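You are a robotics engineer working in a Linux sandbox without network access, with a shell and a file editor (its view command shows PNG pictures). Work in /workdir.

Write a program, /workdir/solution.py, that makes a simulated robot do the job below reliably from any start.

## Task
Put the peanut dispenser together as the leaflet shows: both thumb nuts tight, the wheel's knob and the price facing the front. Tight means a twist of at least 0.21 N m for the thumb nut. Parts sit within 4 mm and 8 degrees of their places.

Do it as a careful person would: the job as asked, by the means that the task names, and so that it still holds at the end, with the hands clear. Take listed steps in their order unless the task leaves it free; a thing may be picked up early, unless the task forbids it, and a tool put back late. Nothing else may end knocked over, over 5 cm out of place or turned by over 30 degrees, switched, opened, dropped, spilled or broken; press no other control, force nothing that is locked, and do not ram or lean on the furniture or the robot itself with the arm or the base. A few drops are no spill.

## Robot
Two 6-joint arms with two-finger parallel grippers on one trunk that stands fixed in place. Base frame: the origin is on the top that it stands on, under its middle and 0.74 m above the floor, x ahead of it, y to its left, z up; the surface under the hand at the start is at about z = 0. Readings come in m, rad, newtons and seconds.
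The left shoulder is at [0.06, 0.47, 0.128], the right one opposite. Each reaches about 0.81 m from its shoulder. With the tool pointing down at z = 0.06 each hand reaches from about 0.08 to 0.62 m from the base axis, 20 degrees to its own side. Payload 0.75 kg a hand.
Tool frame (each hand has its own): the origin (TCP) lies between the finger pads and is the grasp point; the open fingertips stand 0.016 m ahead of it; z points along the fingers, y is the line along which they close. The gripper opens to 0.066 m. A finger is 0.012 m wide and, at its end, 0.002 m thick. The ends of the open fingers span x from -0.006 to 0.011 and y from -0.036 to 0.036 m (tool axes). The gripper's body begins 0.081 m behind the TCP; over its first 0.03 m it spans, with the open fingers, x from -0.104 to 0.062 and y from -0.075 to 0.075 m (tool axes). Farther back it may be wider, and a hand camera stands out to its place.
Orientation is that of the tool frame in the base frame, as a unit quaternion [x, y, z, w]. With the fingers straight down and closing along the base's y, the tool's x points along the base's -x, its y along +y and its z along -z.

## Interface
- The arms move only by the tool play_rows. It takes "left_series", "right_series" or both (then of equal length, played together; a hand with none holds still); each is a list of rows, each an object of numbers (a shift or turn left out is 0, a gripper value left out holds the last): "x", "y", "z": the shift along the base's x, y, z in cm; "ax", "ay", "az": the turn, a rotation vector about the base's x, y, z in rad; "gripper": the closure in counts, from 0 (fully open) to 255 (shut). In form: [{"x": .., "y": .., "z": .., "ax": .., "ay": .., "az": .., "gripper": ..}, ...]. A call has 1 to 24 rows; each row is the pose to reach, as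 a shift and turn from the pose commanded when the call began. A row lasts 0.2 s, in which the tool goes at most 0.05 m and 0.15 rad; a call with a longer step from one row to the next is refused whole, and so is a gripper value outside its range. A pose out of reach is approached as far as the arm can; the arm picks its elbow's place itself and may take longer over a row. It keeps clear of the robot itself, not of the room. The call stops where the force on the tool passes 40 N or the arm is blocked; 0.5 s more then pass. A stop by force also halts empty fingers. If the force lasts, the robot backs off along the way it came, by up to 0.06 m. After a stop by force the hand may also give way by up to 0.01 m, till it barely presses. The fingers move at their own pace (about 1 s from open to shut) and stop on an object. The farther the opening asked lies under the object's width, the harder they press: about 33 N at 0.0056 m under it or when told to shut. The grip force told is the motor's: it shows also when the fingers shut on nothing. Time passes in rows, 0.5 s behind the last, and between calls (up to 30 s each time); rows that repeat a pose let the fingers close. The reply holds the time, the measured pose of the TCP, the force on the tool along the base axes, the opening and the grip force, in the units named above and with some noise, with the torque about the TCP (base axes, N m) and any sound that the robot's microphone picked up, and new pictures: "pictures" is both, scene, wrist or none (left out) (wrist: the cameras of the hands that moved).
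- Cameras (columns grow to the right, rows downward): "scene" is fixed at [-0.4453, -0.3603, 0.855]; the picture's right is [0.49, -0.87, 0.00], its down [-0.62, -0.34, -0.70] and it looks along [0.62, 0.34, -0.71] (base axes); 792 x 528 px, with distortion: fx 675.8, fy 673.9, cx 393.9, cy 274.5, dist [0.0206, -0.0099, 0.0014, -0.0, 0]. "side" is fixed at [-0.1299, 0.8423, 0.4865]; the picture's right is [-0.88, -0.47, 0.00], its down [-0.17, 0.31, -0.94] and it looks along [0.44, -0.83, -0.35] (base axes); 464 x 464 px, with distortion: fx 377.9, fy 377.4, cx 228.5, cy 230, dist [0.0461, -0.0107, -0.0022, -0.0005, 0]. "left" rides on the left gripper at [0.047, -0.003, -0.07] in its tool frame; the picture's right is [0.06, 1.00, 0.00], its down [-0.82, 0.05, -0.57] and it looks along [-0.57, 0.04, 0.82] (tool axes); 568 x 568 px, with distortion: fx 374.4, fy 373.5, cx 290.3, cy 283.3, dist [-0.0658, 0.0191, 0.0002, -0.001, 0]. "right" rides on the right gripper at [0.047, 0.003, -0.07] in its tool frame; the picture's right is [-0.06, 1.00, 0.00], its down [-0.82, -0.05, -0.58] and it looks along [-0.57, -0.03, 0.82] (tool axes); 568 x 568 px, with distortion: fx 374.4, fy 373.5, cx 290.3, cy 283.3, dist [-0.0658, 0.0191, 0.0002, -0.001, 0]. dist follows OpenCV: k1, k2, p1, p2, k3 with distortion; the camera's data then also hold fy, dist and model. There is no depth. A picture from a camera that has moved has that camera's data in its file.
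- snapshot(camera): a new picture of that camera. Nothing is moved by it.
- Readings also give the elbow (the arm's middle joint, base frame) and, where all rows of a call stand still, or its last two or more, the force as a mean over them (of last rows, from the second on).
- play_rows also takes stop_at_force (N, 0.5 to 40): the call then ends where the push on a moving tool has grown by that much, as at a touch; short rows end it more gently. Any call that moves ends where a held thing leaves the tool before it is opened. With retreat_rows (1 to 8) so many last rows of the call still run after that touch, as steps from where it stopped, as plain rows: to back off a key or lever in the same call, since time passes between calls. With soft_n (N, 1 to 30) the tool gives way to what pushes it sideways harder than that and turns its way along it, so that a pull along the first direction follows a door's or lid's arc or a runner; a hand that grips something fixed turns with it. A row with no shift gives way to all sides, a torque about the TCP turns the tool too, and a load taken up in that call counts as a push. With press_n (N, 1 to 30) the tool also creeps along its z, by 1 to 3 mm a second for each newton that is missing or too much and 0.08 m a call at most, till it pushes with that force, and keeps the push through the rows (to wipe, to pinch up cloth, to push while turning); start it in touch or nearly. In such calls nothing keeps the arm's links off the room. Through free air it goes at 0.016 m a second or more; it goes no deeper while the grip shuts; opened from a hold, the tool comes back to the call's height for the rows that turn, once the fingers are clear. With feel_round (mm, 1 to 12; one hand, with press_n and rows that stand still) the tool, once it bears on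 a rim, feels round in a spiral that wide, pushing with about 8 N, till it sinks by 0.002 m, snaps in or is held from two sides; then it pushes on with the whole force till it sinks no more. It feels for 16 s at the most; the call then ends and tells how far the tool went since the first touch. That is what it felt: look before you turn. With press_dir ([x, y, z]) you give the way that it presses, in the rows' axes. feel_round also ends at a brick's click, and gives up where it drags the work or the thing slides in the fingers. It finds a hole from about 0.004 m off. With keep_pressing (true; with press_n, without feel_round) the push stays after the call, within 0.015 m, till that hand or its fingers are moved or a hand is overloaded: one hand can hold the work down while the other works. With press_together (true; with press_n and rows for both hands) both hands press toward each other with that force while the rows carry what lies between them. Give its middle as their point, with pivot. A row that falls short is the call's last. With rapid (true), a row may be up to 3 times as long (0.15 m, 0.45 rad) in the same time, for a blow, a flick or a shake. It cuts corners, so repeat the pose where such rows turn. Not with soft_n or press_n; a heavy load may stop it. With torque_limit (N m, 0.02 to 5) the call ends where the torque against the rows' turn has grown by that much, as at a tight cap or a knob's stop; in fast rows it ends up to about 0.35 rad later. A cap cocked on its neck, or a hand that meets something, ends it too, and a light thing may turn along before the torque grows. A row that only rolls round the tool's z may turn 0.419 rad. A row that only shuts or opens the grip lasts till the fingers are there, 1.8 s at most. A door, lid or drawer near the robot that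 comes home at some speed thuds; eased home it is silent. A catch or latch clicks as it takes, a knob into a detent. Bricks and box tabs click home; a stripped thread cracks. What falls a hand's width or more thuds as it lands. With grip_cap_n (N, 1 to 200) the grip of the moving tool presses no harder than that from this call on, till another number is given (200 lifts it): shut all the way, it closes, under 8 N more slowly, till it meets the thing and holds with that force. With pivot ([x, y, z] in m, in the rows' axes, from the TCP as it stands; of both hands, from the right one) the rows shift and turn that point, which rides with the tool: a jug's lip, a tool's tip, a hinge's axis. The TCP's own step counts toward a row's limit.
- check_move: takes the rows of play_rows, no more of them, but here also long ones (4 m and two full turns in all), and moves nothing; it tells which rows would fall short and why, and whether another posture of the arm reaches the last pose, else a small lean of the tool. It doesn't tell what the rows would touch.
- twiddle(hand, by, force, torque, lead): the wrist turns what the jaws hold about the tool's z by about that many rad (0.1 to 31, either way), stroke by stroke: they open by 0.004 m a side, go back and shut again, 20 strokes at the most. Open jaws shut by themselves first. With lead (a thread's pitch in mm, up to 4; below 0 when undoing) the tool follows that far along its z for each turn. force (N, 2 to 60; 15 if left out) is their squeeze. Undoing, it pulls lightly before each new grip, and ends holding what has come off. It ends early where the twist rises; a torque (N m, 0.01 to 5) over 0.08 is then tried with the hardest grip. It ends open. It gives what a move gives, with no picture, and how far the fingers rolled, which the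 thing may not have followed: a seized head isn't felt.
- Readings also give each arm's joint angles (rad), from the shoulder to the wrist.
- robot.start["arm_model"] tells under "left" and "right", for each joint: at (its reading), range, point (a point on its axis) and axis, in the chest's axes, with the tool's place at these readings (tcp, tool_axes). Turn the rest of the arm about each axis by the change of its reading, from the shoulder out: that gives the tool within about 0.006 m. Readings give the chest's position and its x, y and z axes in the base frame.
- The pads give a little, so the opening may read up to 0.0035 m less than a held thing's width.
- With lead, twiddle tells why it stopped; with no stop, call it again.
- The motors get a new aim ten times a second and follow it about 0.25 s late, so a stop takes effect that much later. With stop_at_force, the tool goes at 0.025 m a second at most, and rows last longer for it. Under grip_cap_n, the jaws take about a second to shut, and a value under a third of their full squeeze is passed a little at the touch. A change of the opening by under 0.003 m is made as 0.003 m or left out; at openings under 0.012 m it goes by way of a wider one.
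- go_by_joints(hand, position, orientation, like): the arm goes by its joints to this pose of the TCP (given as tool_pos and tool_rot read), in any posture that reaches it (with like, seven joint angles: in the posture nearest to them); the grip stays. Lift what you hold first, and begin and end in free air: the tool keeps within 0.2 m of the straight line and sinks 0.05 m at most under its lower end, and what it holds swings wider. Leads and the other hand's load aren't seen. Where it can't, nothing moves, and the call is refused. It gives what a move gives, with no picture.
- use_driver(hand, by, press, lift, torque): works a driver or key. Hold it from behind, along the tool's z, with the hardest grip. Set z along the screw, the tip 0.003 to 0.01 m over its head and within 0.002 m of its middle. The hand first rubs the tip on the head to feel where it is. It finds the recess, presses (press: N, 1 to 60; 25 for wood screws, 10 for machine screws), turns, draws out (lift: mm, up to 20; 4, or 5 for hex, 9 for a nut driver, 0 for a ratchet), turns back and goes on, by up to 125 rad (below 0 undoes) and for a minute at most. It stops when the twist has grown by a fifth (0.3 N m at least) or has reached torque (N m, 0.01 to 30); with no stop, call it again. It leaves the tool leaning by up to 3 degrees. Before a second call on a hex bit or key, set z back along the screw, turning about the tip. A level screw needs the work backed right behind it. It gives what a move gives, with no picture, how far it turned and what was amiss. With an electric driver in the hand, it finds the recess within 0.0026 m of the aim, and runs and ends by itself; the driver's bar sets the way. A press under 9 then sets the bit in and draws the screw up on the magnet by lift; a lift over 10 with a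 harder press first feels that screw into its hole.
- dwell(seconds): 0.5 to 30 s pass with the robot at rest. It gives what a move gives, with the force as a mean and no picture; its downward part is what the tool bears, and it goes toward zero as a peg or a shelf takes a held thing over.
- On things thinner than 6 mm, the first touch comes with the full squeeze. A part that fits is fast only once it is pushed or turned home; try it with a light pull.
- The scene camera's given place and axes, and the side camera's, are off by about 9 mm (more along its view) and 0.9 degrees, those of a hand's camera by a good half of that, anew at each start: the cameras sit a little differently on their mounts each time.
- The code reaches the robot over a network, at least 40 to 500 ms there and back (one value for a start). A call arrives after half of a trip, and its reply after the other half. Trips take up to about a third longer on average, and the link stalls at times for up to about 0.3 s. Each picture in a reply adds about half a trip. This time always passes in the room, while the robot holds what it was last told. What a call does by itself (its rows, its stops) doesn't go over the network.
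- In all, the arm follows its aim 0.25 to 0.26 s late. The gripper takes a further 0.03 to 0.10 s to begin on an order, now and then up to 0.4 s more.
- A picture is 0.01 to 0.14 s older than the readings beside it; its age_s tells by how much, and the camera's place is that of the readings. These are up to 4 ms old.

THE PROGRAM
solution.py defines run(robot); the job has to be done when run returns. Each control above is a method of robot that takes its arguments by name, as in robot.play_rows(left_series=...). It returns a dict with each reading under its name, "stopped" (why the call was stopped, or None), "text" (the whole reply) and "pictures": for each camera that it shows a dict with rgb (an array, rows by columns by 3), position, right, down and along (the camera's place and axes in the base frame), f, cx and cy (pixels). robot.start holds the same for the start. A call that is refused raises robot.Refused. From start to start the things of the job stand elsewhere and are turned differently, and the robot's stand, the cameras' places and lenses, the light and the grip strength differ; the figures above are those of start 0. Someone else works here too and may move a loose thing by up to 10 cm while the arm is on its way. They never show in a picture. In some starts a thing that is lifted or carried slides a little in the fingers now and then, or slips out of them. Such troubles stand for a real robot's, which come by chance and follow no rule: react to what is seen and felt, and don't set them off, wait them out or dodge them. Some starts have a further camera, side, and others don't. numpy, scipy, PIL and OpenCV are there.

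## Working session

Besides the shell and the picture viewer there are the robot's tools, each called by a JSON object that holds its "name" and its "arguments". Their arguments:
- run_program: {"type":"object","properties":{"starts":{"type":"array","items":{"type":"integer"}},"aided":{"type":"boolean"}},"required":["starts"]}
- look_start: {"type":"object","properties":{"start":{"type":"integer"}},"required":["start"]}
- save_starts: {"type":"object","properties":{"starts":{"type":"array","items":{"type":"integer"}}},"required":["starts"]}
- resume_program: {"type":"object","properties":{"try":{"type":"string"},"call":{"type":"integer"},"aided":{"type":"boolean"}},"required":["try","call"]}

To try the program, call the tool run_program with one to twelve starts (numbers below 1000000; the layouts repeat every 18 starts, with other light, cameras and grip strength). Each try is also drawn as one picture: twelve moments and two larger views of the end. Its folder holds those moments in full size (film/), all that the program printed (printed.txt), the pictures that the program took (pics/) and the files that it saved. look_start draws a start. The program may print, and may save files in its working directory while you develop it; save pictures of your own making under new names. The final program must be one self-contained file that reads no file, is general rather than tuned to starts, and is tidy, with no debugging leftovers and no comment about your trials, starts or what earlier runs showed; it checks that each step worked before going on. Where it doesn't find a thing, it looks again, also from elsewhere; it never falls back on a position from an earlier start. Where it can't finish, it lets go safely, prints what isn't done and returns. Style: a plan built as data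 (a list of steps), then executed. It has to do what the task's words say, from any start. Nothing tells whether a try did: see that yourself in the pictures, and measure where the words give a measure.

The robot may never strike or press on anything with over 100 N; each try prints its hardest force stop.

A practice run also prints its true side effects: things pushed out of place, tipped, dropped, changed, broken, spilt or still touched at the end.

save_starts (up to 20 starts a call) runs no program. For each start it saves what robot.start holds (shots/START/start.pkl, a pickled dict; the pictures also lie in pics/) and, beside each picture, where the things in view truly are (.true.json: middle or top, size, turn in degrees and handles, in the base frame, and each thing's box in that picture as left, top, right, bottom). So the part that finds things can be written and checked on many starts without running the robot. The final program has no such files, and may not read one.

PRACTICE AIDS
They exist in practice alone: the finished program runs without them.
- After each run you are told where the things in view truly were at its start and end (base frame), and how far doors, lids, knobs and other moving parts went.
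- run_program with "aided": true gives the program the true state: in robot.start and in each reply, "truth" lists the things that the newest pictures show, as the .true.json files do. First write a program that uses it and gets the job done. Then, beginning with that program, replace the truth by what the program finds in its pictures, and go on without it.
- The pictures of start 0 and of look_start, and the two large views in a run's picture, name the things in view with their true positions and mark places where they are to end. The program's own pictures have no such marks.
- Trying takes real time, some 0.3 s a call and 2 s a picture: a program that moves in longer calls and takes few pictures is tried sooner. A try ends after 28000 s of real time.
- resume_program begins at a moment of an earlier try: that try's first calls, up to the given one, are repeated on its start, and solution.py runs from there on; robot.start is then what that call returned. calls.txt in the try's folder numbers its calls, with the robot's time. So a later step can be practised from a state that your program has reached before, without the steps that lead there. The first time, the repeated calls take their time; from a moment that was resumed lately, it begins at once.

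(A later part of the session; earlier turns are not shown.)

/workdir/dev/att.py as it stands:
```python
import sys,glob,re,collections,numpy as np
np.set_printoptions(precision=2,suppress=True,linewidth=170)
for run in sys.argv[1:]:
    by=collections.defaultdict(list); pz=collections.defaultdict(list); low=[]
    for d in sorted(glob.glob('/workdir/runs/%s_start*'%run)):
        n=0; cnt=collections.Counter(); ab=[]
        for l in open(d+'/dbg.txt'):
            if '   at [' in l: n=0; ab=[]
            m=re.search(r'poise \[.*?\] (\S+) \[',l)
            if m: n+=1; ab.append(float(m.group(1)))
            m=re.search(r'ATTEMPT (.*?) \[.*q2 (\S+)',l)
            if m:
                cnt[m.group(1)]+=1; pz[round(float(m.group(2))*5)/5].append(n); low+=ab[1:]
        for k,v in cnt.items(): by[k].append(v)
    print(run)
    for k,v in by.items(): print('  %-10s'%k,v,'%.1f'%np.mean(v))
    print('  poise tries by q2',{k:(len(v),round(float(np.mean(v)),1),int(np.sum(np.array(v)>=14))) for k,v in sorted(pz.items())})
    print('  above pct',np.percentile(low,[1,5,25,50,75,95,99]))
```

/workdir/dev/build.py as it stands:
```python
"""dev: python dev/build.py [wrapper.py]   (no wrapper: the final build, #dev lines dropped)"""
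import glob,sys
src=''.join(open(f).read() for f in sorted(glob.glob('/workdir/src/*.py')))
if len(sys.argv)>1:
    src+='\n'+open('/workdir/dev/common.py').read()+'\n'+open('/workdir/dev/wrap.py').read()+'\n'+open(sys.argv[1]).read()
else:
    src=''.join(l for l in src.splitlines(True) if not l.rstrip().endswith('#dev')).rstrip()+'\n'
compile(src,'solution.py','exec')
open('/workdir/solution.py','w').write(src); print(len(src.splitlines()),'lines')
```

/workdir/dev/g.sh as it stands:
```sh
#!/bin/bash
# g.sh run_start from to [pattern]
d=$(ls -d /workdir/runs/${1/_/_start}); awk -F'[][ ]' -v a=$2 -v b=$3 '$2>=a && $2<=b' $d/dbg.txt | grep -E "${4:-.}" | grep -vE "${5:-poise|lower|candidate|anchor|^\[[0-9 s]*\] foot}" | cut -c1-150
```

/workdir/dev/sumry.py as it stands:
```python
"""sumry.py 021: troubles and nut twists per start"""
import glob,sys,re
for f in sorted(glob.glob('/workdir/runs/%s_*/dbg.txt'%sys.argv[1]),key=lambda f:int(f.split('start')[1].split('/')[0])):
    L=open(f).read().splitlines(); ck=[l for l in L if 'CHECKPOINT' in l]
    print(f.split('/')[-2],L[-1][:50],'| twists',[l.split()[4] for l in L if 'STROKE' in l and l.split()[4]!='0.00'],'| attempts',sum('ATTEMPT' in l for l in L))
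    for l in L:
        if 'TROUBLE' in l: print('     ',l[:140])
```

{"name": "run_program", "arguments": {"starts": [85,86,87,88,89,90,91,92,93,94,95,96]}}

```text
start 85: the program ran to its end; ended at 2105 s after 1197 calls; force stops 0; side effects: none; picture: runs/030_start85/film.png
truly, at the start (base frame, m): catch dish middle [0.24, 0.3, 0.009], turned -135.0 degrees; measuring cup middle [0.132, 0.101, 0.02], turned -96.0 degrees; dispenser bridge middle [0.424, 0.333, 0.022], turned -92.0 degrees; price plate middle [0.494, 0.33, 0.03], turned -92.0 degrees; dispenser spout middle [0.265, -0.121, 0.021], turned -100.0 degrees; wheel housing middle [0.152, -0.294, 0.025], turned 3.0 degrees; paddle wheel middle [0.414, -0.101, 0.017], turned -58.0 degrees; clear hopper middle [0.438, -0.267, 0.054], turned -48.0 degrees; hopper lid middle [0.32, -0.346, 0.017], turned -80.0 degrees; thumb nut middle [0.202, 0.091, 0.008], turned -70.0 degrees; thumb nut middle [0.173, 0.001, 0.008], turned -1.0 degrees; dispenser foot middle [0.33, 0.07, 0.054], turned -90.0 degrees; drying board middle [0.447, 0.332, 0.009], turned -92.0 degrees; peanut case middle [0.605, -0.26, 0.065], turned -95.0 degrees; dispenser leaflet middle [0.664, 0.39, 0.133], turned -85.0 degrees
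truly, at the end (base frame, m): catch dish middle [0.341, 0.069, 0.023], turned -90.0 degrees; measuring cup middle [0.34, 0.069, 0.038], turned -39.0 degrees; dispenser bridge middle [0.34, 0.069, 0.092], turned -90.0 degrees; price plate middle [0.276, 0.131, 0.038], turned -90.0 degrees; dispenser spout middle [0.34, 0.07, 0.091], turned 90.0 degrees; wheel housing middle [0.341, 0.07, 0.129], turned 90.0 degrees; paddle wheel middle [0.333, 0.07, 0.138], turned -90.0 degrees; clear hopper middle [0.341, 0.069, 0.2], turned 90.0 degrees; hopper lid middle [0.342, 0.069, 0.263], turned 90.0 degrees; thumb nut middle [0.34, 0.14, 0.103], turned 178.0 degrees; thumb nut middle [0.34, 0.0, 0.103], turned -3.0 degrees; drying board middle [0.447, 0.332, 0.009], turned -92.0 degrees
While trying to set the dish between the foot's brackets: the left arm stopped: stopped in row 9 (left hand): the held thing left the tool; the commanded pose is now the measured one.
The dispenser is put together.

start 86: the program ran to its end; ended at 1607 s after 942 calls; force stops 0; side effects: none; picture: runs/030_start86/film.png
truly, at the start (base frame, m): catch dish middle [0.154, 0.18, 0.009], turned 49.0 degrees; measuring cup middle [0.104, 0.016, 0.02], turned -97.0 degrees; dispenser bridge middle [0.296, 0.16, 0.022], turned -85.0 degrees; price plate middle [0.365, 0.166, 0.03], turned -85.0 degrees; dispenser spout middle [0.01, -0.132, 0.021], turned 104.0 degrees; wheel housing middle [-0.015, -0.331, 0.025], turned 143.0 degrees; paddle wheel middle [0.301, -0.239, 0.017], turned -70.0 degrees; clear hopper middle [0.242, -0.343, 0.054], turned 167.0 degrees; hopper lid middle [0.317, -0.473, 0.017], turned 50.0 degrees; thumb nut middle [0.151,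 -0.086, 0.008], turned -10.0 degrees; thumb nut middle [0.16, -0.165, 0.008], turned 20.0 degrees; dispenser leaflet middle [0.539, 0.256, 0.133], turned -87.0 degrees; peanut case middle [0.555, -0.41, 0.065], turned -95.0 degrees; drying board middle [0.318, 0.162, 0.009], turned -85.0 degrees
truly, at the end (base frame, m): catch dish middle [0.29, -0.079, 0.023], turned 90.0 degrees; measuring cup middle [0.291, -0.078, 0.038], turned -156.0 degrees; dispenser bridge middle [0.29, -0.079, 0.092], turned -90.0 degrees; price plate middle [0.226, -0.018, 0.038], turned -90.0 degrees; dispenser spout middle [0.291, -0.079, 0.091], turned 0.0 degrees; wheel housing middle [0.291, -0.079, 0.129], turned -89.0 degrees; paddle wheel middle [0.283, -0.08, 0.138], turned -89.0 degrees; clear hopper middle [0.291, -0.079, 0.2], turned 91.0 degrees; hopper lid middle [0.291, -0.079, 0.263], turned -89.0 degrees; thumb nut middle [0.29, -0.15, 0.103], turned -125.0 degrees; thumb nut middle [0.29, -0.01, 0.103], turned 138.0 degrees; peanut case middle [0.555, -0.41, 0.065], turned -95.0 degrees; dispenser leaflet middle [0.539, 0.256, 0.133], turned -87.0 degrees; drying board middle [0.317, 0.162, 0.009], turned -85.0 degrees
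The dispenser is put together.

start 87: the program ran to its end; ended at 1856 s after 1049 calls; force stops 0; side effects: none; picture: runs/030_start87/film.png
truly, at the start (base frame, m): catch dish middle [0.131, 0.113, 0.009], turned 166.0 degrees; measuring cup middle [0.455, -0.119, 0.02], turned -162.0 degrees; dispenser bridge middle [0.309, 0.198, 0.022], turned -80.0 degrees; price plate middle [0.378, 0.209, 0.03], turned -80.0 degrees; dispenser spout middle [0.163, -0.122, 0.021], turned -78.0 degrees; wheel housing middle [0.063, -0.286, 0.025], turned 63.0 degrees; paddle wheel middle [0.288, -0.229, 0.017], turned 124.0 degrees; clear hopper middle [0.436, -0.246, 0.054], turned -133.0 degrees; hopper lid middle [0.319, -0.459, 0.017], turned -92.0 degrees; thumb nut middle [0.2, -0.002, 0.008], turned -99.0 degrees; thumb nut middle [0.149, -0.027, 0.008], turned 15.0 degrees; dispenser foot middle [0.33, -0.03, 0.054], turned -90.0 degrees; drying board middle [0.331, 0.201, 0.009], turned -80.0 degrees; dispenser leaflet middle [0.611, 0.237, 0.133], turned -93.0 degrees; peanut case middle [0.605, -0.36, 0.065], turned -95.0 degrees
truly, at the end (base frame, m): catch dish middle [0.341, -0.029, 0.023], turned -90.0 degrees; measuring cup middle [0.341, -0.029, 0.038], turned -140.0 degrees; dispenser bridge middle [0.339, -0.03, 0.092], turned -90.0 degrees; price plate middle [0.276, 0.031, 0.038], turned -90.0 degrees; dispenser spout middle [0.34, -0.03, 0.091], turned 90.0 degrees; wheel housing middle [0.34, -0.029, 0.129], turned 90.0 degrees; paddle wheel middle [0.333, -0.029, 0.138], turned -90.0 degrees; clear hopper middle [0.341, -0.03, 0.2], turned -90.0 degrees; hopper lid middle [0.34, -0.03, 0.263], turned 90.0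 degrees; thumb nut middle [0.34, 0.04, 0.103], turned -137.0 degrees; thumb nut middle [0.34, -0.1, 0.103], turned -142.0 degrees; drying board middle [0.33, 0.201, 0.009], turned -80.0 degrees; peanut case middle [0.605, -0.36, 0.065], turned -95.0 degrees
The dispenser is put together.

start 88: the program ran to its end; ended at 1851 s after 897 calls; force stops 0; side effects: none; picture: runs/030_start88/film.png
truly, at the start (base frame, m): catch dish middle [0.098, 0.092, 0.009], turned 171.0 degrees; measuring cup middle [0.151, -0.298, 0.02], turned 48.0 degrees; dispenser bridge middle [0.278, 0.2, 0.022], turned -61.0 degrees; price plate middle [0.339, 0.234, 0.03], turned -61.0 degrees; dispenser spout middle [0.436, -0.191, 0.021], turned -26.0 degrees; wheel housing middle [0.207, -0.377, 0.025], turned 86.0 degrees; paddle wheel middle [0.141, -0.191, 0.017], turned -75.0 degrees; clear hopper middle [0.388, -0.35, 0.054], turned -100.0 degrees; hopper lid middle [0.363, -0.519, 0.017], turned -74.0 degrees; thumb nut middle [0.135, 0.002, 0.008], turned -100.0 degrees; thumb nut middle [0.124, -0.116, 0.008], turned 90.0 degrees; dispenser foot middle [0.28, -0.08, 0.054], turned -90.0 degrees; drying board middle [0.297, 0.211, 0.009], turned -61.0 degrees; peanut case middle [0.555, -0.41, 0.065], turned -95.0 degrees; dispenser leaflet middle [0.56, 0.186, 0.133], turned -102.0 degrees
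truly, at the end (base frame, m): catch dish middle [0.291, -0.08, 0.023], turned 90.0 degrees; measuring cup middle [0.29, -0.079, 0.038], turned -104.0 degrees; dispenser bridge middle [0.29, -0.081, 0.092], turned 90.0 degrees; price plate middle [0.226, -0.018, 0.038], turned -90.0 degrees; dispenser spout middle [0.29, -0.081, 0.091], turned -180.0 degrees; wheel housing middle [0.29, -0.08, 0.129], turned -90.0 degrees; paddle wheel middle [0.282, -0.08, 0.138], turned -90.0 degrees; clear hopper middle [0.29, -0.08, 0.2], turned 90.0 degrees; hopper lid middle [0.29, -0.081, 0.263], turned -90.0 degrees; thumb nut middle [0.29, -0.01, 0.103], turned -159.0 degrees; thumb nut middle [0.29, -0.15, 0.103], turned -79.0 degrees; peanut case middle [0.555, -0.41, 0.065], turned -95.0 degrees; drying board middle [0.294, 0.21, 0.009], turned -61.0 degrees
The dispenser is put together.

start 89: the program ran to its end; ended at 1759 s after 971 calls; force stops 0; side effects: none; picture: runs/030_start89/film.png
truly, at the start (base frame, m): catch dish middle [0.073, 0.206, 0.009], turned 136.0 degrees; measuring cup middle [0.144, -0.004, 0.02], turned -89.0 degrees; dispenser bridge middle [0.245, 0.19, 0.022], turned -104.0 degrees; price plate middle [0.313, 0.173, 0.03], turned -104.0 degrees; dispenser spout middle [0.115, -0.313, 0.021], turned -24.0 degrees; wheel housing middle [0.305, -0.34, 0.025], turned -101.0 degrees; paddle wheel middle [0.268, -0.229, 0.017], turned -91.0 degrees; clear hopper middle [0.413, -0.316, 0.054], turned -100.0 degrees; hopper lid middle [0.24, -0.497, 0.017], turned 3.0 degrees; thumb nut middle [0.138, -0.079, 0.008], turned 25.0 degrees; thumb nut middle [0.115, -0.136, 0.008], turned 13.0 degrees; peanut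 case middle [0.555, -0.41, 0.065], turned -95.0 degrees; dispenser foot middle [0.28, -0.08, 0.054], turned -90.0 degrees; dispenser leaflet middle [0.6, 0.171, 0.133], turned -88.0 degrees; drying board middle [0.267, 0.185, 0.009], turned -104.0 degrees
truly, at the end (base frame, m): catch dish middle [0.291, -0.079, 0.023], turned 90.0 degrees; measuring cup middle [0.293, -0.079, 0.038], turned -29.0 degrees; dispenser bridge middle [0.29, -0.081, 0.092], turned -90.0 degrees; price plate middle [0.226, -0.018, 0.038], turned -90.0 degrees; dispenser spout middle [0.29, -0.08, 0.091], turned 180.0 degrees; wheel housing middle [0.29, -0.08, 0.129], turned 90.0 degrees; paddle wheel middle [0.282, -0.079, 0.138], turned -90.0 degrees; clear hopper middle [0.291, -0.08, 0.2], turned -90.0 degrees; hopper lid middle [0.29, -0.08, 0.263], turned -90.0 degrees; thumb nut middle [0.29, -0.15, 0.103], turned -78.0 degrees; thumb nut middle [0.29, -0.01, 0.103], turned -143.0 degrees; peanut case middle [0.555, -0.41, 0.065], turned -95.0 degrees; drying board middle [0.268, 0.185, 0.009], turned -104.0 degrees
The dispenser is put together.

start 90: the program ran to its end; ended at 1657 s after 878 calls; force stops 0; side effects: none; picture: runs/030_start90/film.png
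truly, at the start (base frame, m): catch dish middle [0.112, 0.116, 0.009], turned -136.0 degrees; measuring cup middle [0.151, -0.255, 0.02], turned 17.0 degrees; dispenser bridge middle [0.286, 0.174, 0.022], turned -92.0 degrees; price plate middle [0.356, 0.171, 0.03], turned -92.0 degrees; dispenser spout middle [0.509, -0.112, 0.021], turned 99.0 degrees; wheel housing middle [0.038, -0.282, 0.025], turned -108.0 degrees; paddle wheel middle [0.297, -0.225, 0.017], turned 101.0 degrees; clear hopper middle [0.386, -0.381, 0.054], turned 68.0 degrees; hopper lid middle [0.213, -0.414, 0.017], turned -53.0 degrees; thumb nut middle [0.119, -0.015, 0.008], turned 30.0 degrees; thumb nut middle [0.138, -0.18, 0.008], turned 104.0 degrees; peanut case middle [0.555, -0.41, 0.065], turned -95.0 degrees; dispenser leaflet middle [0.553, 0.233, 0.133], turned -109.0 degrees; dispenser foot middle [0.28, -0.08, 0.054], turned -90.0 degrees; drying board middle [0.308, 0.173, 0.009], turned -92.0 degrees
truly, at the end (base frame, m): catch dish middle [0.29, -0.08, 0.023], turned -90.0 degrees; measuring cup middle [0.289, -0.081, 0.038], turned -43.0 degrees; dispenser bridge middle [0.289, -0.081, 0.092], turned -90.0 degrees; price plate middle [0.226, -0.019, 0.038], turned -90.0 degrees; dispenser spout middle [0.289, -0.08, 0.091], turned 180.0 degrees; wheel housing middle [0.29, -0.08, 0.129], turned -90.0 degrees; paddle wheel middle [0.283, -0.079, 0.138], turned -90.0 degrees; clear hopper middle [0.29, -0.079, 0.2], turned -90.0 degrees; hopper lid middle [0.29, -0.079, 0.263], turned 90.0 degrees; thumb nut middle [0.29, -0.01, 0.103], turned -22.0 degrees; thumb nut middle [0.29, -0.15, 0.103], turned 17.0 degrees; peanut case middle [0.555, -0.41, 0.065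], turned -95.0 degrees; dispenser leaflet middle [0.553, 0.233, 0.133], turned -109.0 degrees; drying board middle [0.307, 0.173, 0.009], turned -92.0 degrees
The dispenser is put together.

start 91: the program ran to its end; ended at 1919 s after 1162 calls; force stops 0; side effects: none; picture: runs/030_start91/film.png
truly, at the start (base frame, m): catch dish middle [0.179, 0.127, 0.009], turned -137.0 degrees; measuring cup middle [0.219, -0.208, 0.02], turned 114.0 degrees; dispenser bridge middle [0.379, 0.223, 0.022], turned -112.0 degrees; price plate middle [0.443, 0.196, 0.03], turned -112.0 degrees; dispenser spout middle [0.141, -0.214, 0.021], turned -86.0 degrees; wheel housing middle [0.269, -0.385, 0.025], turned 130.0 degrees; paddle wheel middle [0.312, -0.212, 0.017], turned 157.0 degrees; clear hopper middle [0.468, -0.127, 0.054], turned 90.0 degrees; hopper lid middle [0.42, -0.344, 0.017], turned -142.0 degrees; thumb nut middle [0.184, 0.022, 0.008], turned -22.0 degrees; thumb nut middle [0.2, -0.074, 0.008], turned 35.0 degrees; dispenser foot middle [0.33, -0.03, 0.054], turned -90.0 degrees; drying board middle [0.4, 0.214, 0.009], turned -112.0 degrees; peanut case middle [0.605, -0.36, 0.065], turned -95.0 degrees; dispenser leaflet middle [0.636, 0.292, 0.133], turned -93.0 degrees
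truly, at the end (base frame, m): catch dish middle [0.341, -0.029, 0.023], turned 90.0 degrees; measuring cup middle [0.341, -0.028, 0.038], turned 20.0 degrees; dispenser bridge middle [0.339, -0.029, 0.092], turned -90.0 degrees; price plate middle [0.276, 0.031, 0.038], turned -90.0 degrees; dispenser spout middle [0.34, -0.029, 0.091], turned 179.0 degrees; wheel housing middle [0.34, -0.029, 0.129], turned -91.0 degrees; paddle wheel middle [0.332, -0.028, 0.138], turned -90.0 degrees; clear hopper middle [0.34, -0.029, 0.2], turned 90.0 degrees; hopper lid middle [0.34, -0.029, 0.263], turned -90.0 degrees; thumb nut middle [0.34, 0.04, 0.103], turned -22.0 degrees; thumb nut middle [0.34, -0.1, 0.103], turned -93.0 degrees; drying board middle [0.399, 0.215, 0.009], turned -113.0 degrees; peanut case middle [0.605, -0.36, 0.065], turned -95.0 degrees
The dispenser is put together.

start 92: the program ran to its end; ended at 1644 s after 905 calls; force stops 0; side effects: none; picture: runs/030_start92/film.png
truly, at the start (base frame, m): catch dish middle [0.373, 0.137, 0.009], turned 62.0 degrees; measuring cup middle [0.176, -0.228, 0.02], turned -8.0 degrees; dispenser bridge middle [0.207, 0.197, 0.022], turned -86.0 degrees; price plate middle [0.277, 0.202, 0.03], turned -86.0 degrees; dispenser spout middle [0.495, -0.169, 0.021], turned -108.0 degrees; wheel housing middle [0.159, -0.349, 0.025], turned -160.0 degrees; paddle wheel middle [0.267, -0.267, 0.017], turned -104.0 degrees; clear hopper middle [0.34, -0.401, 0.054], turned 112.0 degrees; hopper lid middle [0.213, -0.526, 0.017], turned -106.0 degrees; thumb nut middle [0.098, -0.009, 0.008], turned -58.0 degrees; thumb nut middle [0.178, -0.093, 0.008], turned 2.0 degrees; peanut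 case middle [0.555, -0.41, 0.065], turned -95.0 degrees; drying board middle [0.229, 0.198, 0.009], turned -86.0 degrees; dispenser leaflet middle [0.595, 0.152, 0.133], turned -87.0 degrees; dispenser foot middle [0.28, -0.08, 0.054], turned -90.0 degrees
truly, at the end (base frame, m): catch dish middle [0.29, -0.079, 0.023], turned 90.0 degrees; measuring cup middle [0.29, -0.079, 0.038], turned -65.0 degrees; dispenser bridge middle [0.29, -0.08, 0.092], turned 90.0 degrees; price plate middle [0.226, -0.018, 0.038], turned -90.0 degrees; dispenser spout middle [0.289, -0.079, 0.091], turned 0.0 degrees; wheel housing middle [0.289, -0.079, 0.129], turned 90.0 degrees; paddle wheel middle [0.281, -0.079, 0.138], turned -91.0 degrees; clear hopper middle [0.289, -0.079, 0.2], turned -90.0 degrees; hopper lid middle [0.289, -0.079, 0.263], turned 90.0 degrees; thumb nut middle [0.29, -0.15, 0.103], turned 157.0 degrees; thumb nut middle [0.29, -0.01, 0.103], turned 91.0 degrees; peanut case middle [0.555, -0.41, 0.065], turned -95.0 degrees; drying board middle [0.229, 0.198, 0.009], turned -86.0 degrees
While trying to hang the spout in the bridge: the spout is not where it was.
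The dispenser is put together.

start 93: the program ran to its end; ended at 720 s after 424 calls; force stops 0; side effects: none; picture: runs/030_start93/film.png
truly, at the start (base frame, m): catch dish middle [0.088, 0.106, 0.009], turned -54.0 degrees; measuring cup middle [0.021, -0.231, 0.02], turned -41.0 degrees; dispenser bridge middle [0.27, 0.176, 0.022], turned -83.0 degrees; price plate middle [0.339, 0.185, 0.03], turned -83.0 degrees; dispenser spout middle [0.368, -0.265, 0.021], turned -107.0 degrees; wheel housing middle [0.48, -0.188, 0.025], turned -117.0 degrees; paddle wheel middle [0.266, -0.253, 0.017], turned 43.0 degrees; clear hopper middle [0.393, -0.417, 0.054], turned -89.0 degrees; hopper lid middle [0.228, -0.388, 0.017], turned -59.0 degrees; thumb nut middle [0.111, -0.007, 0.008], turned -45.0 degrees; thumb nut middle [0.113, -0.144, 0.008], turned 13.0 degrees; dispenser leaflet middle [0.528, 0.246, 0.133], turned -77.0 degrees; peanut case middle [0.555, -0.41, 0.065], turned -95.0 degrees; drying board middle [0.292, 0.179, 0.009], turned -83.0 degrees; dispenser foot middle [0.28, -0.08, 0.054], turned -90.0 degrees
truly, at the end (base frame, m): catch dish middle [0.291, -0.08, 0.023], turned -90.0 degrees; measuring cup middle [0.29, -0.079, 0.038], turned -106.0 degrees; dispenser bridge middle [0.269, 0.176, 0.022], turned -83.0 degrees; price plate middle [0.362, 0.306, 0.003], turned -4.0 degrees; dispenser spout middle [0.368, -0.265, 0.021], turned -107.0 degrees; wheel housing middle [0.48, -0.188, 0.025], turned -117.0 degrees; paddle wheel middle [0.266, -0.253, 0.017], turned 43.0 degrees; clear hopper middle [0.393, -0.417, 0.054], turned -89.0 degrees; hopper lid middle [0.228, -0.388, 0.017], turned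 -59.0 degrees; thumb nut middle [0.111, -0.007, 0.008], turned -45.0 degrees; thumb nut middle [0.113, -0.144, 0.008], turned 13.0 degrees; peanut case middle [0.555, -0.41, 0.065], turned -95.0 degrees; dispenser leaflet middle [0.528, 0.246, 0.133], turned -77.0 degrees; drying board middle [0.292, 0.179, 0.009], turned -83.0 degrees
While trying to stand the cup in the dish: the cup is not where it was.
While trying to lay the bridge on the posts: the fingers missed the plate.
While trying to lay the bridge on the posts: the fingers missed the plate.
While trying to lay the bridge on the posts: the fingers missed the plate.
While trying to lay the bridge on the posts: the fingers missed the plate.
While trying to lay the bridge on the posts: the fingers missed the plate.
While trying to lay the bridge on the posts: the fingers missed the plate.
Giving up: the fingers missed the plate.
Not done: lay the bridge on the posts.
Not done: tighten the left thumb nut.
Not done: tighten the right thumb nut.
Not done: hang the spout in the bridge.
Not done: set the housing in the spout.
Not done: lay the wheel in the notches, knob to the front.
Not done: set the hopper in the housing.
Not done: put the lid on the hopper.
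Not done: stand the price plate in its slot, price to the front.

start 94: the program ran to its end; ended at 1746 s after 863 calls; force stops 0; side effects: none; picture: runs/030_start94/film.png
truly, at the start (base frame, m): catch dish middle [0.117, 0.173, 0.009], turned -37.0 degrees; measuring cup middle [0.157, 0.001, 0.02], turned -110.0 degrees; dispenser bridge middle [0.294, 0.191, 0.022], turned -75.0 degrees; price plate middle [0.362, 0.209, 0.03], turned -75.0 degrees; dispenser spout middle [0.172, -0.245, 0.021], turned 111.0 degrees; wheel housing middle [-0.009, -0.332, 0.025], turned 3.0 degrees; paddle wheel middle [0.314, -0.23, 0.017], turned -75.0 degrees; clear hopper middle [0.361, -0.405, 0.054], turned 71.0 degrees; hopper lid middle [0.224, -0.48, 0.017], turned -84.0 degrees; thumb nut middle [0.147, -0.083, 0.008], turned 9.0 degrees; thumb nut middle [0.142, -0.161, 0.008], turned -4.0 degrees; peanut case middle [0.555, -0.41, 0.065], turned -95.0 degrees; drying board middle [0.316, 0.197, 0.009], turned -75.0 degrees; dispenser leaflet middle [0.557, 0.131, 0.133], turned -96.0 degrees
truly, at the end (base frame, m): catch dish middle [0.29, -0.081, 0.023], turned -90.0 degrees; measuring cup middle [0.291, -0.079, 0.038], turned -48.0 degrees; dispenser bridge middle [0.29, -0.081, 0.092], turned 89.0 degrees; price plate middle [0.226, -0.018, 0.038], turned -90.0 degrees; dispenser spout middle [0.29, -0.08, 0.091], turned 0.0 degrees; wheel housing middle [0.29, -0.08, 0.129], turned 90.0 degrees; paddle wheel middle [0.282, -0.08, 0.138], turned -90.0 degrees; clear hopper middle [0.289, -0.08, 0.2], turned -90.0 degrees; hopper lid middle [0.289, -0.08, 0.263], turned 90.0 degrees; thumb nut middle [0.29, -0.01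, 0.103], turned -164.0 degrees; thumb nut middle [0.29, -0.15, 0.103], turned 165.0 degrees; peanut case middle [0.555, -0.41, 0.065], turned -95.0 degrees; drying board middle [0.315, 0.197, 0.009], turned -75.0 degrees
The dispenser is put together.

start 95: the program ran to its end; ended at 1832 s after 1017 calls; force stops 0; side effects: none; picture: runs/030_start95/film.png
truly, at the start (base frame, m): catch dish middle [0.264, 0.258, 0.009], turned 171.0 degrees; measuring cup middle [0.261, 0.13, 0.02], turned 178.0 degrees; dispenser bridge middle [0.385, 0.203, 0.022], turned -84.0 degrees; price plate middle [0.454, 0.211, 0.03], turned -84.0 degrees; dispenser spout middle [0.136, -0.289, 0.021], turned 27.0 degrees; wheel housing middle [0.455, -0.318, 0.025], turned -148.0 degrees; paddle wheel middle [0.265, -0.224, 0.017], turned 51.0 degrees; clear hopper middle [0.345, -0.412, 0.054], turned -94.0 degrees; hopper lid middle [0.495, -0.152, 0.017], turned -45.0 degrees; thumb nut middle [0.213, -0.003, 0.008], turned -2.0 degrees; thumb nut middle [0.154, -0.093, 0.008], turned 176.0 degrees; dispenser foot middle [0.33, -0.03, 0.054], turned -90.0 degrees; drying board middle [0.407, 0.205, 0.009], turned -84.0 degrees; dispenser leaflet middle [0.605, 0.148, 0.133], turned -91.0 degrees; peanut case middle [0.605, -0.36, 0.065], turned -95.0 degrees
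truly, at the end (base frame, m): catch dish middle [0.34, -0.029, 0.023], turned 90.0 degrees; measuring cup middle [0.339, -0.029, 0.038], turned -29.0 degrees; dispenser bridge middle [0.339, -0.03, 0.092], turned -89.0 degrees; price plate middle [0.275, 0.032, 0.038], turned -90.0 degrees; dispenser spout middle [0.34, -0.03, 0.091], turned -89.0 degrees; wheel housing middle [0.34, -0.03, 0.129], turned -89.0 degrees; paddle wheel middle [0.332, -0.029, 0.138], turned -89.0 degrees; clear hopper middle [0.34, -0.029, 0.2], turned 91.0 degrees; hopper lid middle [0.34, -0.029, 0.263], turned -89.0 degrees; thumb nut middle [0.34, -0.1, 0.103], turned -34.0 degrees; thumb nut middle [0.339, 0.04, 0.103], turned 150.0 degrees; drying board middle [0.406, 0.205, 0.009], turned -83.0 degrees; peanut case middle [0.605, -0.36, 0.065], turned -95.0 degrees
While trying to tighten the left thumb nut: the nut is not where it was.
The dispenser is put together.

start 96: the program ran to its end; ended at 1771 s after 983 calls; force stops 0; side effects: none; picture: runs/030_start96/film.png
truly, at the start (base frame, m): catch dish middle [0.143, 0.197, 0.009], turned 43.0 degrees; measuring cup middle [0.148, 0.033, 0.02], turned 162.0 degrees; dispenser bridge middle [0.306, 0.178, 0.022], turned -87.0 degrees; price plate middle [0.376, 0.181, 0.03], turned -87.0 degrees; dispenser spout middle [0.411, -0.054, 0.021], turned -108.0 degrees; wheel housing middle [0.466, -0.212, 0.025], turned -41.0 degrees; paddle wheel middle [0.216, -0.263, 0.017], turned -177.0 degrees; clear hopper middle [0.369, -0.366, 0.054], turned -93.0 degrees; hopper lid middle [0.233, -0.441, 0.017], turned 131.0 degrees; thumb nut middle [0.164, -0.074, 0.008], turned 34.0 degrees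; thumb nut middle [0.106, -0.09, 0.008], turned -132.0 degrees; dispenser foot middle [0.28, -0.08, 0.054], turned -90.0 degrees; drying board middle [0.328, 0.179, 0.009], turned -87.0 degrees; dispenser leaflet middle [0.585, 0.137, 0.133], turned -85.0 degrees; peanut case middle [0.555, -0.41, 0.065], turned -95.0 degrees
truly, at the end (base frame, m): catch dish middle [0.289, -0.082, 0.023], turned 90.0 degrees; measuring cup middle [0.29, -0.08, 0.038], turned 156.0 degrees; dispenser bridge middle [0.289, -0.082, 0.092], turned -90.0 degrees; price plate middle [0.225, -0.02, 0.038], turned -90.0 degrees; dispenser spout middle [0.289, -0.082, 0.091], turned -90.0 degrees; wheel housing middle [0.289, -0.081, 0.129], turned 90.0 degrees; paddle wheel middle [0.281, -0.081, 0.138], turned -90.0 degrees; clear hopper middle [0.289, -0.081, 0.2], turned 90.0 degrees; hopper lid middle [0.289, -0.081, 0.263], turned 90.0 degrees; thumb nut middle [0.289, -0.152, 0.103], turned -91.0 degrees; thumb nut middle [0.289, -0.012, 0.103], turned 105.0 degrees; peanut case middle [0.555, -0.41, 0.065], turned -95.0 degrees; drying board middle [0.328, 0.179, 0.009], turned -87.0 degrees
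The dispenser is put together.
```

```bash
cd /workdir && python dev/build.py && dev/g.sh 030_93 0 430 "FETCH|TROUBLE|found|gripped|take|CHECK|plate|placed" XXX | cut -c1-220; python dev/sumry.py 030; python dev/att.py 030
```

```text
2014 lines
[50 103s] found board 0.64 [287.03 178.95   0.    97.31   0.  ] 359.34
[50 103s] found bridge 0.64 [264.43 176.07  18.    97.37   0.  ] 971.14
[50 103s]    candidate plate 0.00 0.71 [332. 188.] [0.87, 0.86, 0.81] 2.55 0.78
[50 103s] found plate 0.78 [336.87 185.81   9.   -82.66   0.  ] 218.84
[50 103s] plate {-1: [np.float64(0.4422253922967188), np.float64(0.4563758389261745), np.float64(0.4928571428571429), np.float64(0.47794117647058826)]
[50 103s] found case 0.68 [ 553.51 -409.95    0.     85.21    0.  ] 446.78
[50 103s] found leaflet 0.49 [520.92 245.89   0.   -76.44   0.  ] 391.17
[50 103s] found lid 0.85 [ 226.12 -389.3     0.    121.25    0.  ] 525.85
[50 103s] found housing 0.73 [ 478.3  -188.48    0.   -116.98    0.  ] 935.44
[50 103s] found dish 0.82 [ 82.77 104.54   0.   126.55   0.  ] 1189.09
[50 103s] found spout 0.69 [ 365.94 -265.72    0.     72.96    0.  ] 809.64
[50 103s] found hopper 0.62 [ 391.07 -417.29    0.     90.99    0.  ] 559.13
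[50 103s] found wheel 0.68 [ 256.98 -248.23    0.     42.87    0.  ] 494.11
[50 103s] found cup 0.67 [  16.96 -232.33    0.     -1.69    0.  ] 146.21
[50 103s] found nut 0.81 [ 109.36 -146.28    0.      0.74    0.  ] 153.69
[50 103s] found nut 0.78 [106.8   -7.68   0.     0.21   0.  ] 156.54
[50 103s] CHECKPOINT 0 dish call 50 real 168s cpu 22s
[50 103s] FETCH dish dish right tilt 10 [1.15, 1.57] None
[54 130s] take dish 0.85 [ 0.55  0.36 -0.8  -0.02 -0.09 -0.3 ]
[56 132s] take dish 0.79 [-0.2  -0.07  0.28 -0.16  0.03  0.06]
[85 169s] gripped 56.90 33.10 [-0.08 -0.    0.11  0.   -0.    0.  ]
[126 223s] placed dish 0.85 778 0.92 -0.36 [-0.47  0.77 -0.44 -0.13 -0.02 -0.08]
[126 223s] CHECKPOINT 1 cup call 126 real 296s cpu 25s
[126 223s] FETCH cup cup right tilt 0 [0.0] None
[128 228s] take cup 0.65 [ 0.22  0.45  0.52 -0.1  -0.65 -0.61]
[131 231s] take cup 0.05 [ 2.97  1.17  0.55  0.34  0.18 -0.83]
[131 231s] TROUBLE the cup is not where it was
[136 244s] placed dish 0.87 687 1.19 0.51 [-1.1   0.5   0.37  0.26 -0.01 -0.17]
[136 244s] CHECKPOINT 2 cup call 136 real 316s cpu 27s
[144 268s] found cup 0.68 [ -40.51 -236.21    0.      0.55    0.  ] 187.12
[151 290s] found cup 0.64 [ -40.37 -236.32    0.     -2.34    0.  ] 203.16
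[151 290s] FETCH cup cup right tilt 0 [0.0] None
[153 301s] take cup 0.64 [-0.64  0.43  0.33 -0.25 -0.6   1.2 ]
[156 304s] take cup 0.71 [ 0.24  0.13 -0.86  0.22 -0.13 -0.56]
[163 313s] gripped 42.70 33.20 [ 1.53 -0.   -0.22 -0.   -0.    0.  ]
[194 353s] placed cup 0.77 159 1.40 0.80 [-1.09 -0.44  0.58  0.21 -0.57 -0.11]
[194 353s] CHECKPOINT 3 bridge call 194 real 428s cpu 42s
[194 353s] FETCH bridge plate left tilt 20 [inf, inf] [350. 330.]
[198 365s] take plate 0.93 [ 0.2  -2.15  0.57  0.39  0.04  0.08]
[202 370s] take plate 0.91 [-0.28  0.23  0.32  0.08  0.03  0.03]
[212 382s] gripped 4.80 33.10 [ 0.59  0.   -0.25 -0.   -0.   -0.  ]
[235 424s] take plate 0.82 [ 2.73 -1.73 -0.28  0.02  0.01 -1.16]
[235 424s] FETCH bridge plate left tilt 20 [inf, inf] [350. 330.]
[238 429s] take plate 0.78 [ 0.14  0.13  0.53  0.01 -0.07  0.01]
[241 432s] take plate 0.77 [-0.14 -0.19 -0.33  0.09  0.06 -0.02]
[251 445s] gripped 4.80 33.30 [ 1.24  0.   -0.66 -0.   -0.   -0.  ]
[269 466s] take plate 0.40 [15.77 -5.97  0.39 -0.5   0.05 -3.78]
[269 466s] FETCH bridge plate left tilt 20 [inf, inf] [350. 330.]
[272 471s] take plate 0.40 [ 2.39 -0.06  0.15  0.29  0.07  0.11]
[275 474s] take plate 0.43 [ 3.87  0.11  0.04 -0.16  0.08 -0.05]
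[285 486s] gripped 0.00 25.30 [ 0.54  0.   -1.25  0.    0.    0.  ]
[285 486s] TROUBLE the fingers missed the plate
[291 500s] placed cup 0.71 187 0.95 -0.83 [-0.4   0.37 -1.55 -1.58  0.99  0.08]
[291 500s] CHECKPOINT 4 bridge call 291 real 554s cpu 48s
[291 500s] FETCH bridge plate left tilt 20 [inf, inf] [350. 330.]
[295 510s] take plate 0.39 [-2.12 -0.37  0.53 -0.02 -0.01  0.22]
[297 512s] take plate 0.42 [ 2.63  0.2   0.21  0.19  0.07 -0.24]
[317 537s] gripped 0.00 25.70 [ 1.9   0.    0.58 -0.   -0.01  0.  ]
[317 537s] TROUBLE the fingers missed the plate
[323 551s] placed cup 0.69 187 1.07 -1.07 [-0.34  0.51 -1.68 -1.53  0.55  0.1 ]
[323 551s] CHECKPOINT 5 bridge call 323 real 593s cpu 50s
[323 551s] FETCH bridge plate left tilt 20 [inf, inf] [350. 330.]
[327 561s] take plate 0.40 [-2.26  0.07  0.46  0.09 -0.02  0.13]
[329 562s] take plate 0.42 [ 2.66 -0.19  0.25 -0.06  0.07 -0.18]
[341 578s] gripped 0.00 25.80 [ 0.1   0.    0.31  0.   -0.   -0.  ]
[341 578s] TROUBLE the fingers missed the plate
[347 591s] placed cup 0.70 187 0.91 -0.81 [-0.49  0.28 -1.52 -1.68  0.82  0.1 ]
[347 591s] CHECKPOINT 6 bridge call 347 real 624s cpu 53s
[347 591s] FETCH bridge plate left tilt 20 [inf, inf] [350. 330.]
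[351 601s] take plate 0.40 [-2.63  0.14  0.5   0.27 -0.02  0.12]
[354 604s] take plate 0.41 [ 2.99  0.21 -0.01 -0.28  0.05 -0.13]
[364 617s] gripped 0.00 25.90 [ 0.53 -0.    0.47  0.   -0.    0.  ]
[364 617s] TROUBLE the fingers missed the plate
[370 631s] placed cup 0.70 187 0.78 -0.53 [-0.69  0.11 -1.31 -1.71  1.18  0.09]
[370 631s] CHECKPOINT 7 bridge call 370 real 654s cpu 55s
[370 631s] FETCH bridge plate left tilt 20 [inf, inf] [350. 330.]
[374 641s] take plate 0.39 [-2.78 -0.32  0.57  0.28 -0.02  0.46]
[377 644s] take plate 0.41 [ 3.16  0.23  0.12 -0.25  0.06 -0.36]
[394 665s] gripped 0.00 25.90 [-0.63 -0.   -0.59  0.   -0.    0.  ]
[394 665s] TROUBLE the fingers missed the plate
[400 679s] placed cup 0.68 187 0.83 -0.86 [-0.5   0.24 -1.49 -1.5   0.71  0.1 ]
[400 679s] CHECKPOINT 8 bridge call 400 real 689s cpu 57s
[400 679s] FETCH bridge plate left tilt 20 [inf, inf] [350. 330.]
[404 689s] take plate 0.39 [-2.98 -0.15  0.56  0.29 -0.02  0.2 ]
[407 692s] take plate 0.41 [ 3.24 -0.12  0.07 -0.14  0.07 -0.37]
[419 707s] gripped 0.00 25.60 [ 0.57 -0.    0.05  0.   -0.   -0.  ]
[419 707s] TROUBLE the fingers missed the plate
030_start85 [1197 2105s] END real 2305s cpu 121s | twists ['0.35', '0.34'] | attempts 21
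      [69 174s] TROUBLE the left arm stopped: stopped in row 9 (left hand): the held thing left the tool; the commanded pose is now the measured o
030_start86 [942 1607s] END real 1900s cpu 98s | twists ['0.33', '0.38'] | attempts 22
030_start87 [1049 1856s] END real 2089s cpu 85s | twists ['0.34', '0.38'] | attempts 22
030_start88 [897 1851s] END real 2045s cpu 73s | twists ['0.39', '0.35'] | attempts 21
030_start89 [971 1759s] END real 1967s cpu 76s | twists ['0.39', '0.37'] | attempts 20
030_start90 [878 1657s] END real 1911s cpu 87s | twists ['0.36', '0.25'] | attempts 21
030_start91 [1162 1919s] END real 2159s cpu 85s | twists ['0.34', '0.35'] | attempts 30
030_start92 [905 1644s] END real 1946s cpu 150s | twists ['0.34', '0.34'] | attempts 19
      [565 1036s] TROUBLE the spout is not where it was
030_start93 [424 720s] END real 720s cpu 59s | twists [] | attempts 3
      [131 231s] TROUBLE the cup is not where it was
      [285 486s] TROUBLE the fingers missed the plate
      [317 537s] TROUBLE the fingers missed the plate
      [341 578s] TROUBLE the fingers missed the plate
      [364 617s] TROUBLE the fingers missed the plate
      [394 665s] TROUBLE the fingers missed the plate
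      [419 707s] TROUBLE the fingers missed the plate
030_start94 [863 1745s] END real 1969s cpu 72s | twists ['0.35', '0.36'] | attempts 19
030_start95 [1017 1832s] END real 2044s cpu 112s | twists ['0.13', '0.15', '0.24', '0.35'] | attempts 19
      [262 490s] TROUBLE the nut is not where it was
030_start96 [983 1771s] END real 2060s cpu 86s | twists ['0.29', '0.27'] | attempts 23
030
  dish       [2, 5, 1, 1, 1, 4, 2, 2, 1, 1, 1, 2] 1.9
  cup        [2, 2, 2, 3, 2, 2, 3, 2, 2, 2, 2, 3] 2.2
  bridge     [2, 3, 2, 3, 4, 2, 6, 2, 4, 2, 5] 3.2
  left nut   [2, 1, 2, 1, 1, 1, 1, 1, 2, 1, 1] 1.3
  right nut  [1, 1, 4, 1, 1, 1, 6, 1, 2, 1, 1] 1.8
  spout      [2, 2, 2, 2, 2, 2, 2, 2, 2, 2, 2] 2.0
  housing    [1, 1, 1, 2, 1, 2, 1, 1, 1, 2, 1] 1.3
  wheel      [4, 2, 2, 3, 2, 2, 2, 2, 2, 2, 2] 2.3
  hopper     [2, 1, 1, 1, 3, 1, 3, 2, 1, 3, 2] 1.8
  lid        [2, 3, 2, 3, 2, 1, 2, 1, 1, 1, 2] 1.8
  plate      [1, 1, 3, 1, 1, 3, 2, 3, 1, 2, 2] 1.8
  poise tries by q2 {1.2: (12, 6.8, 3), 1.4: (130, 6.0, 20), 1.6: (56, 4.8, 6), 1.8: (40, 6.7, 6), 2.0: (1, 12.0, 0), 2.2: (1, 14.0, 1)}
  above pct [-4.18 -2.7  -1.05 -0.1   1.07  2.72  4.33]
```

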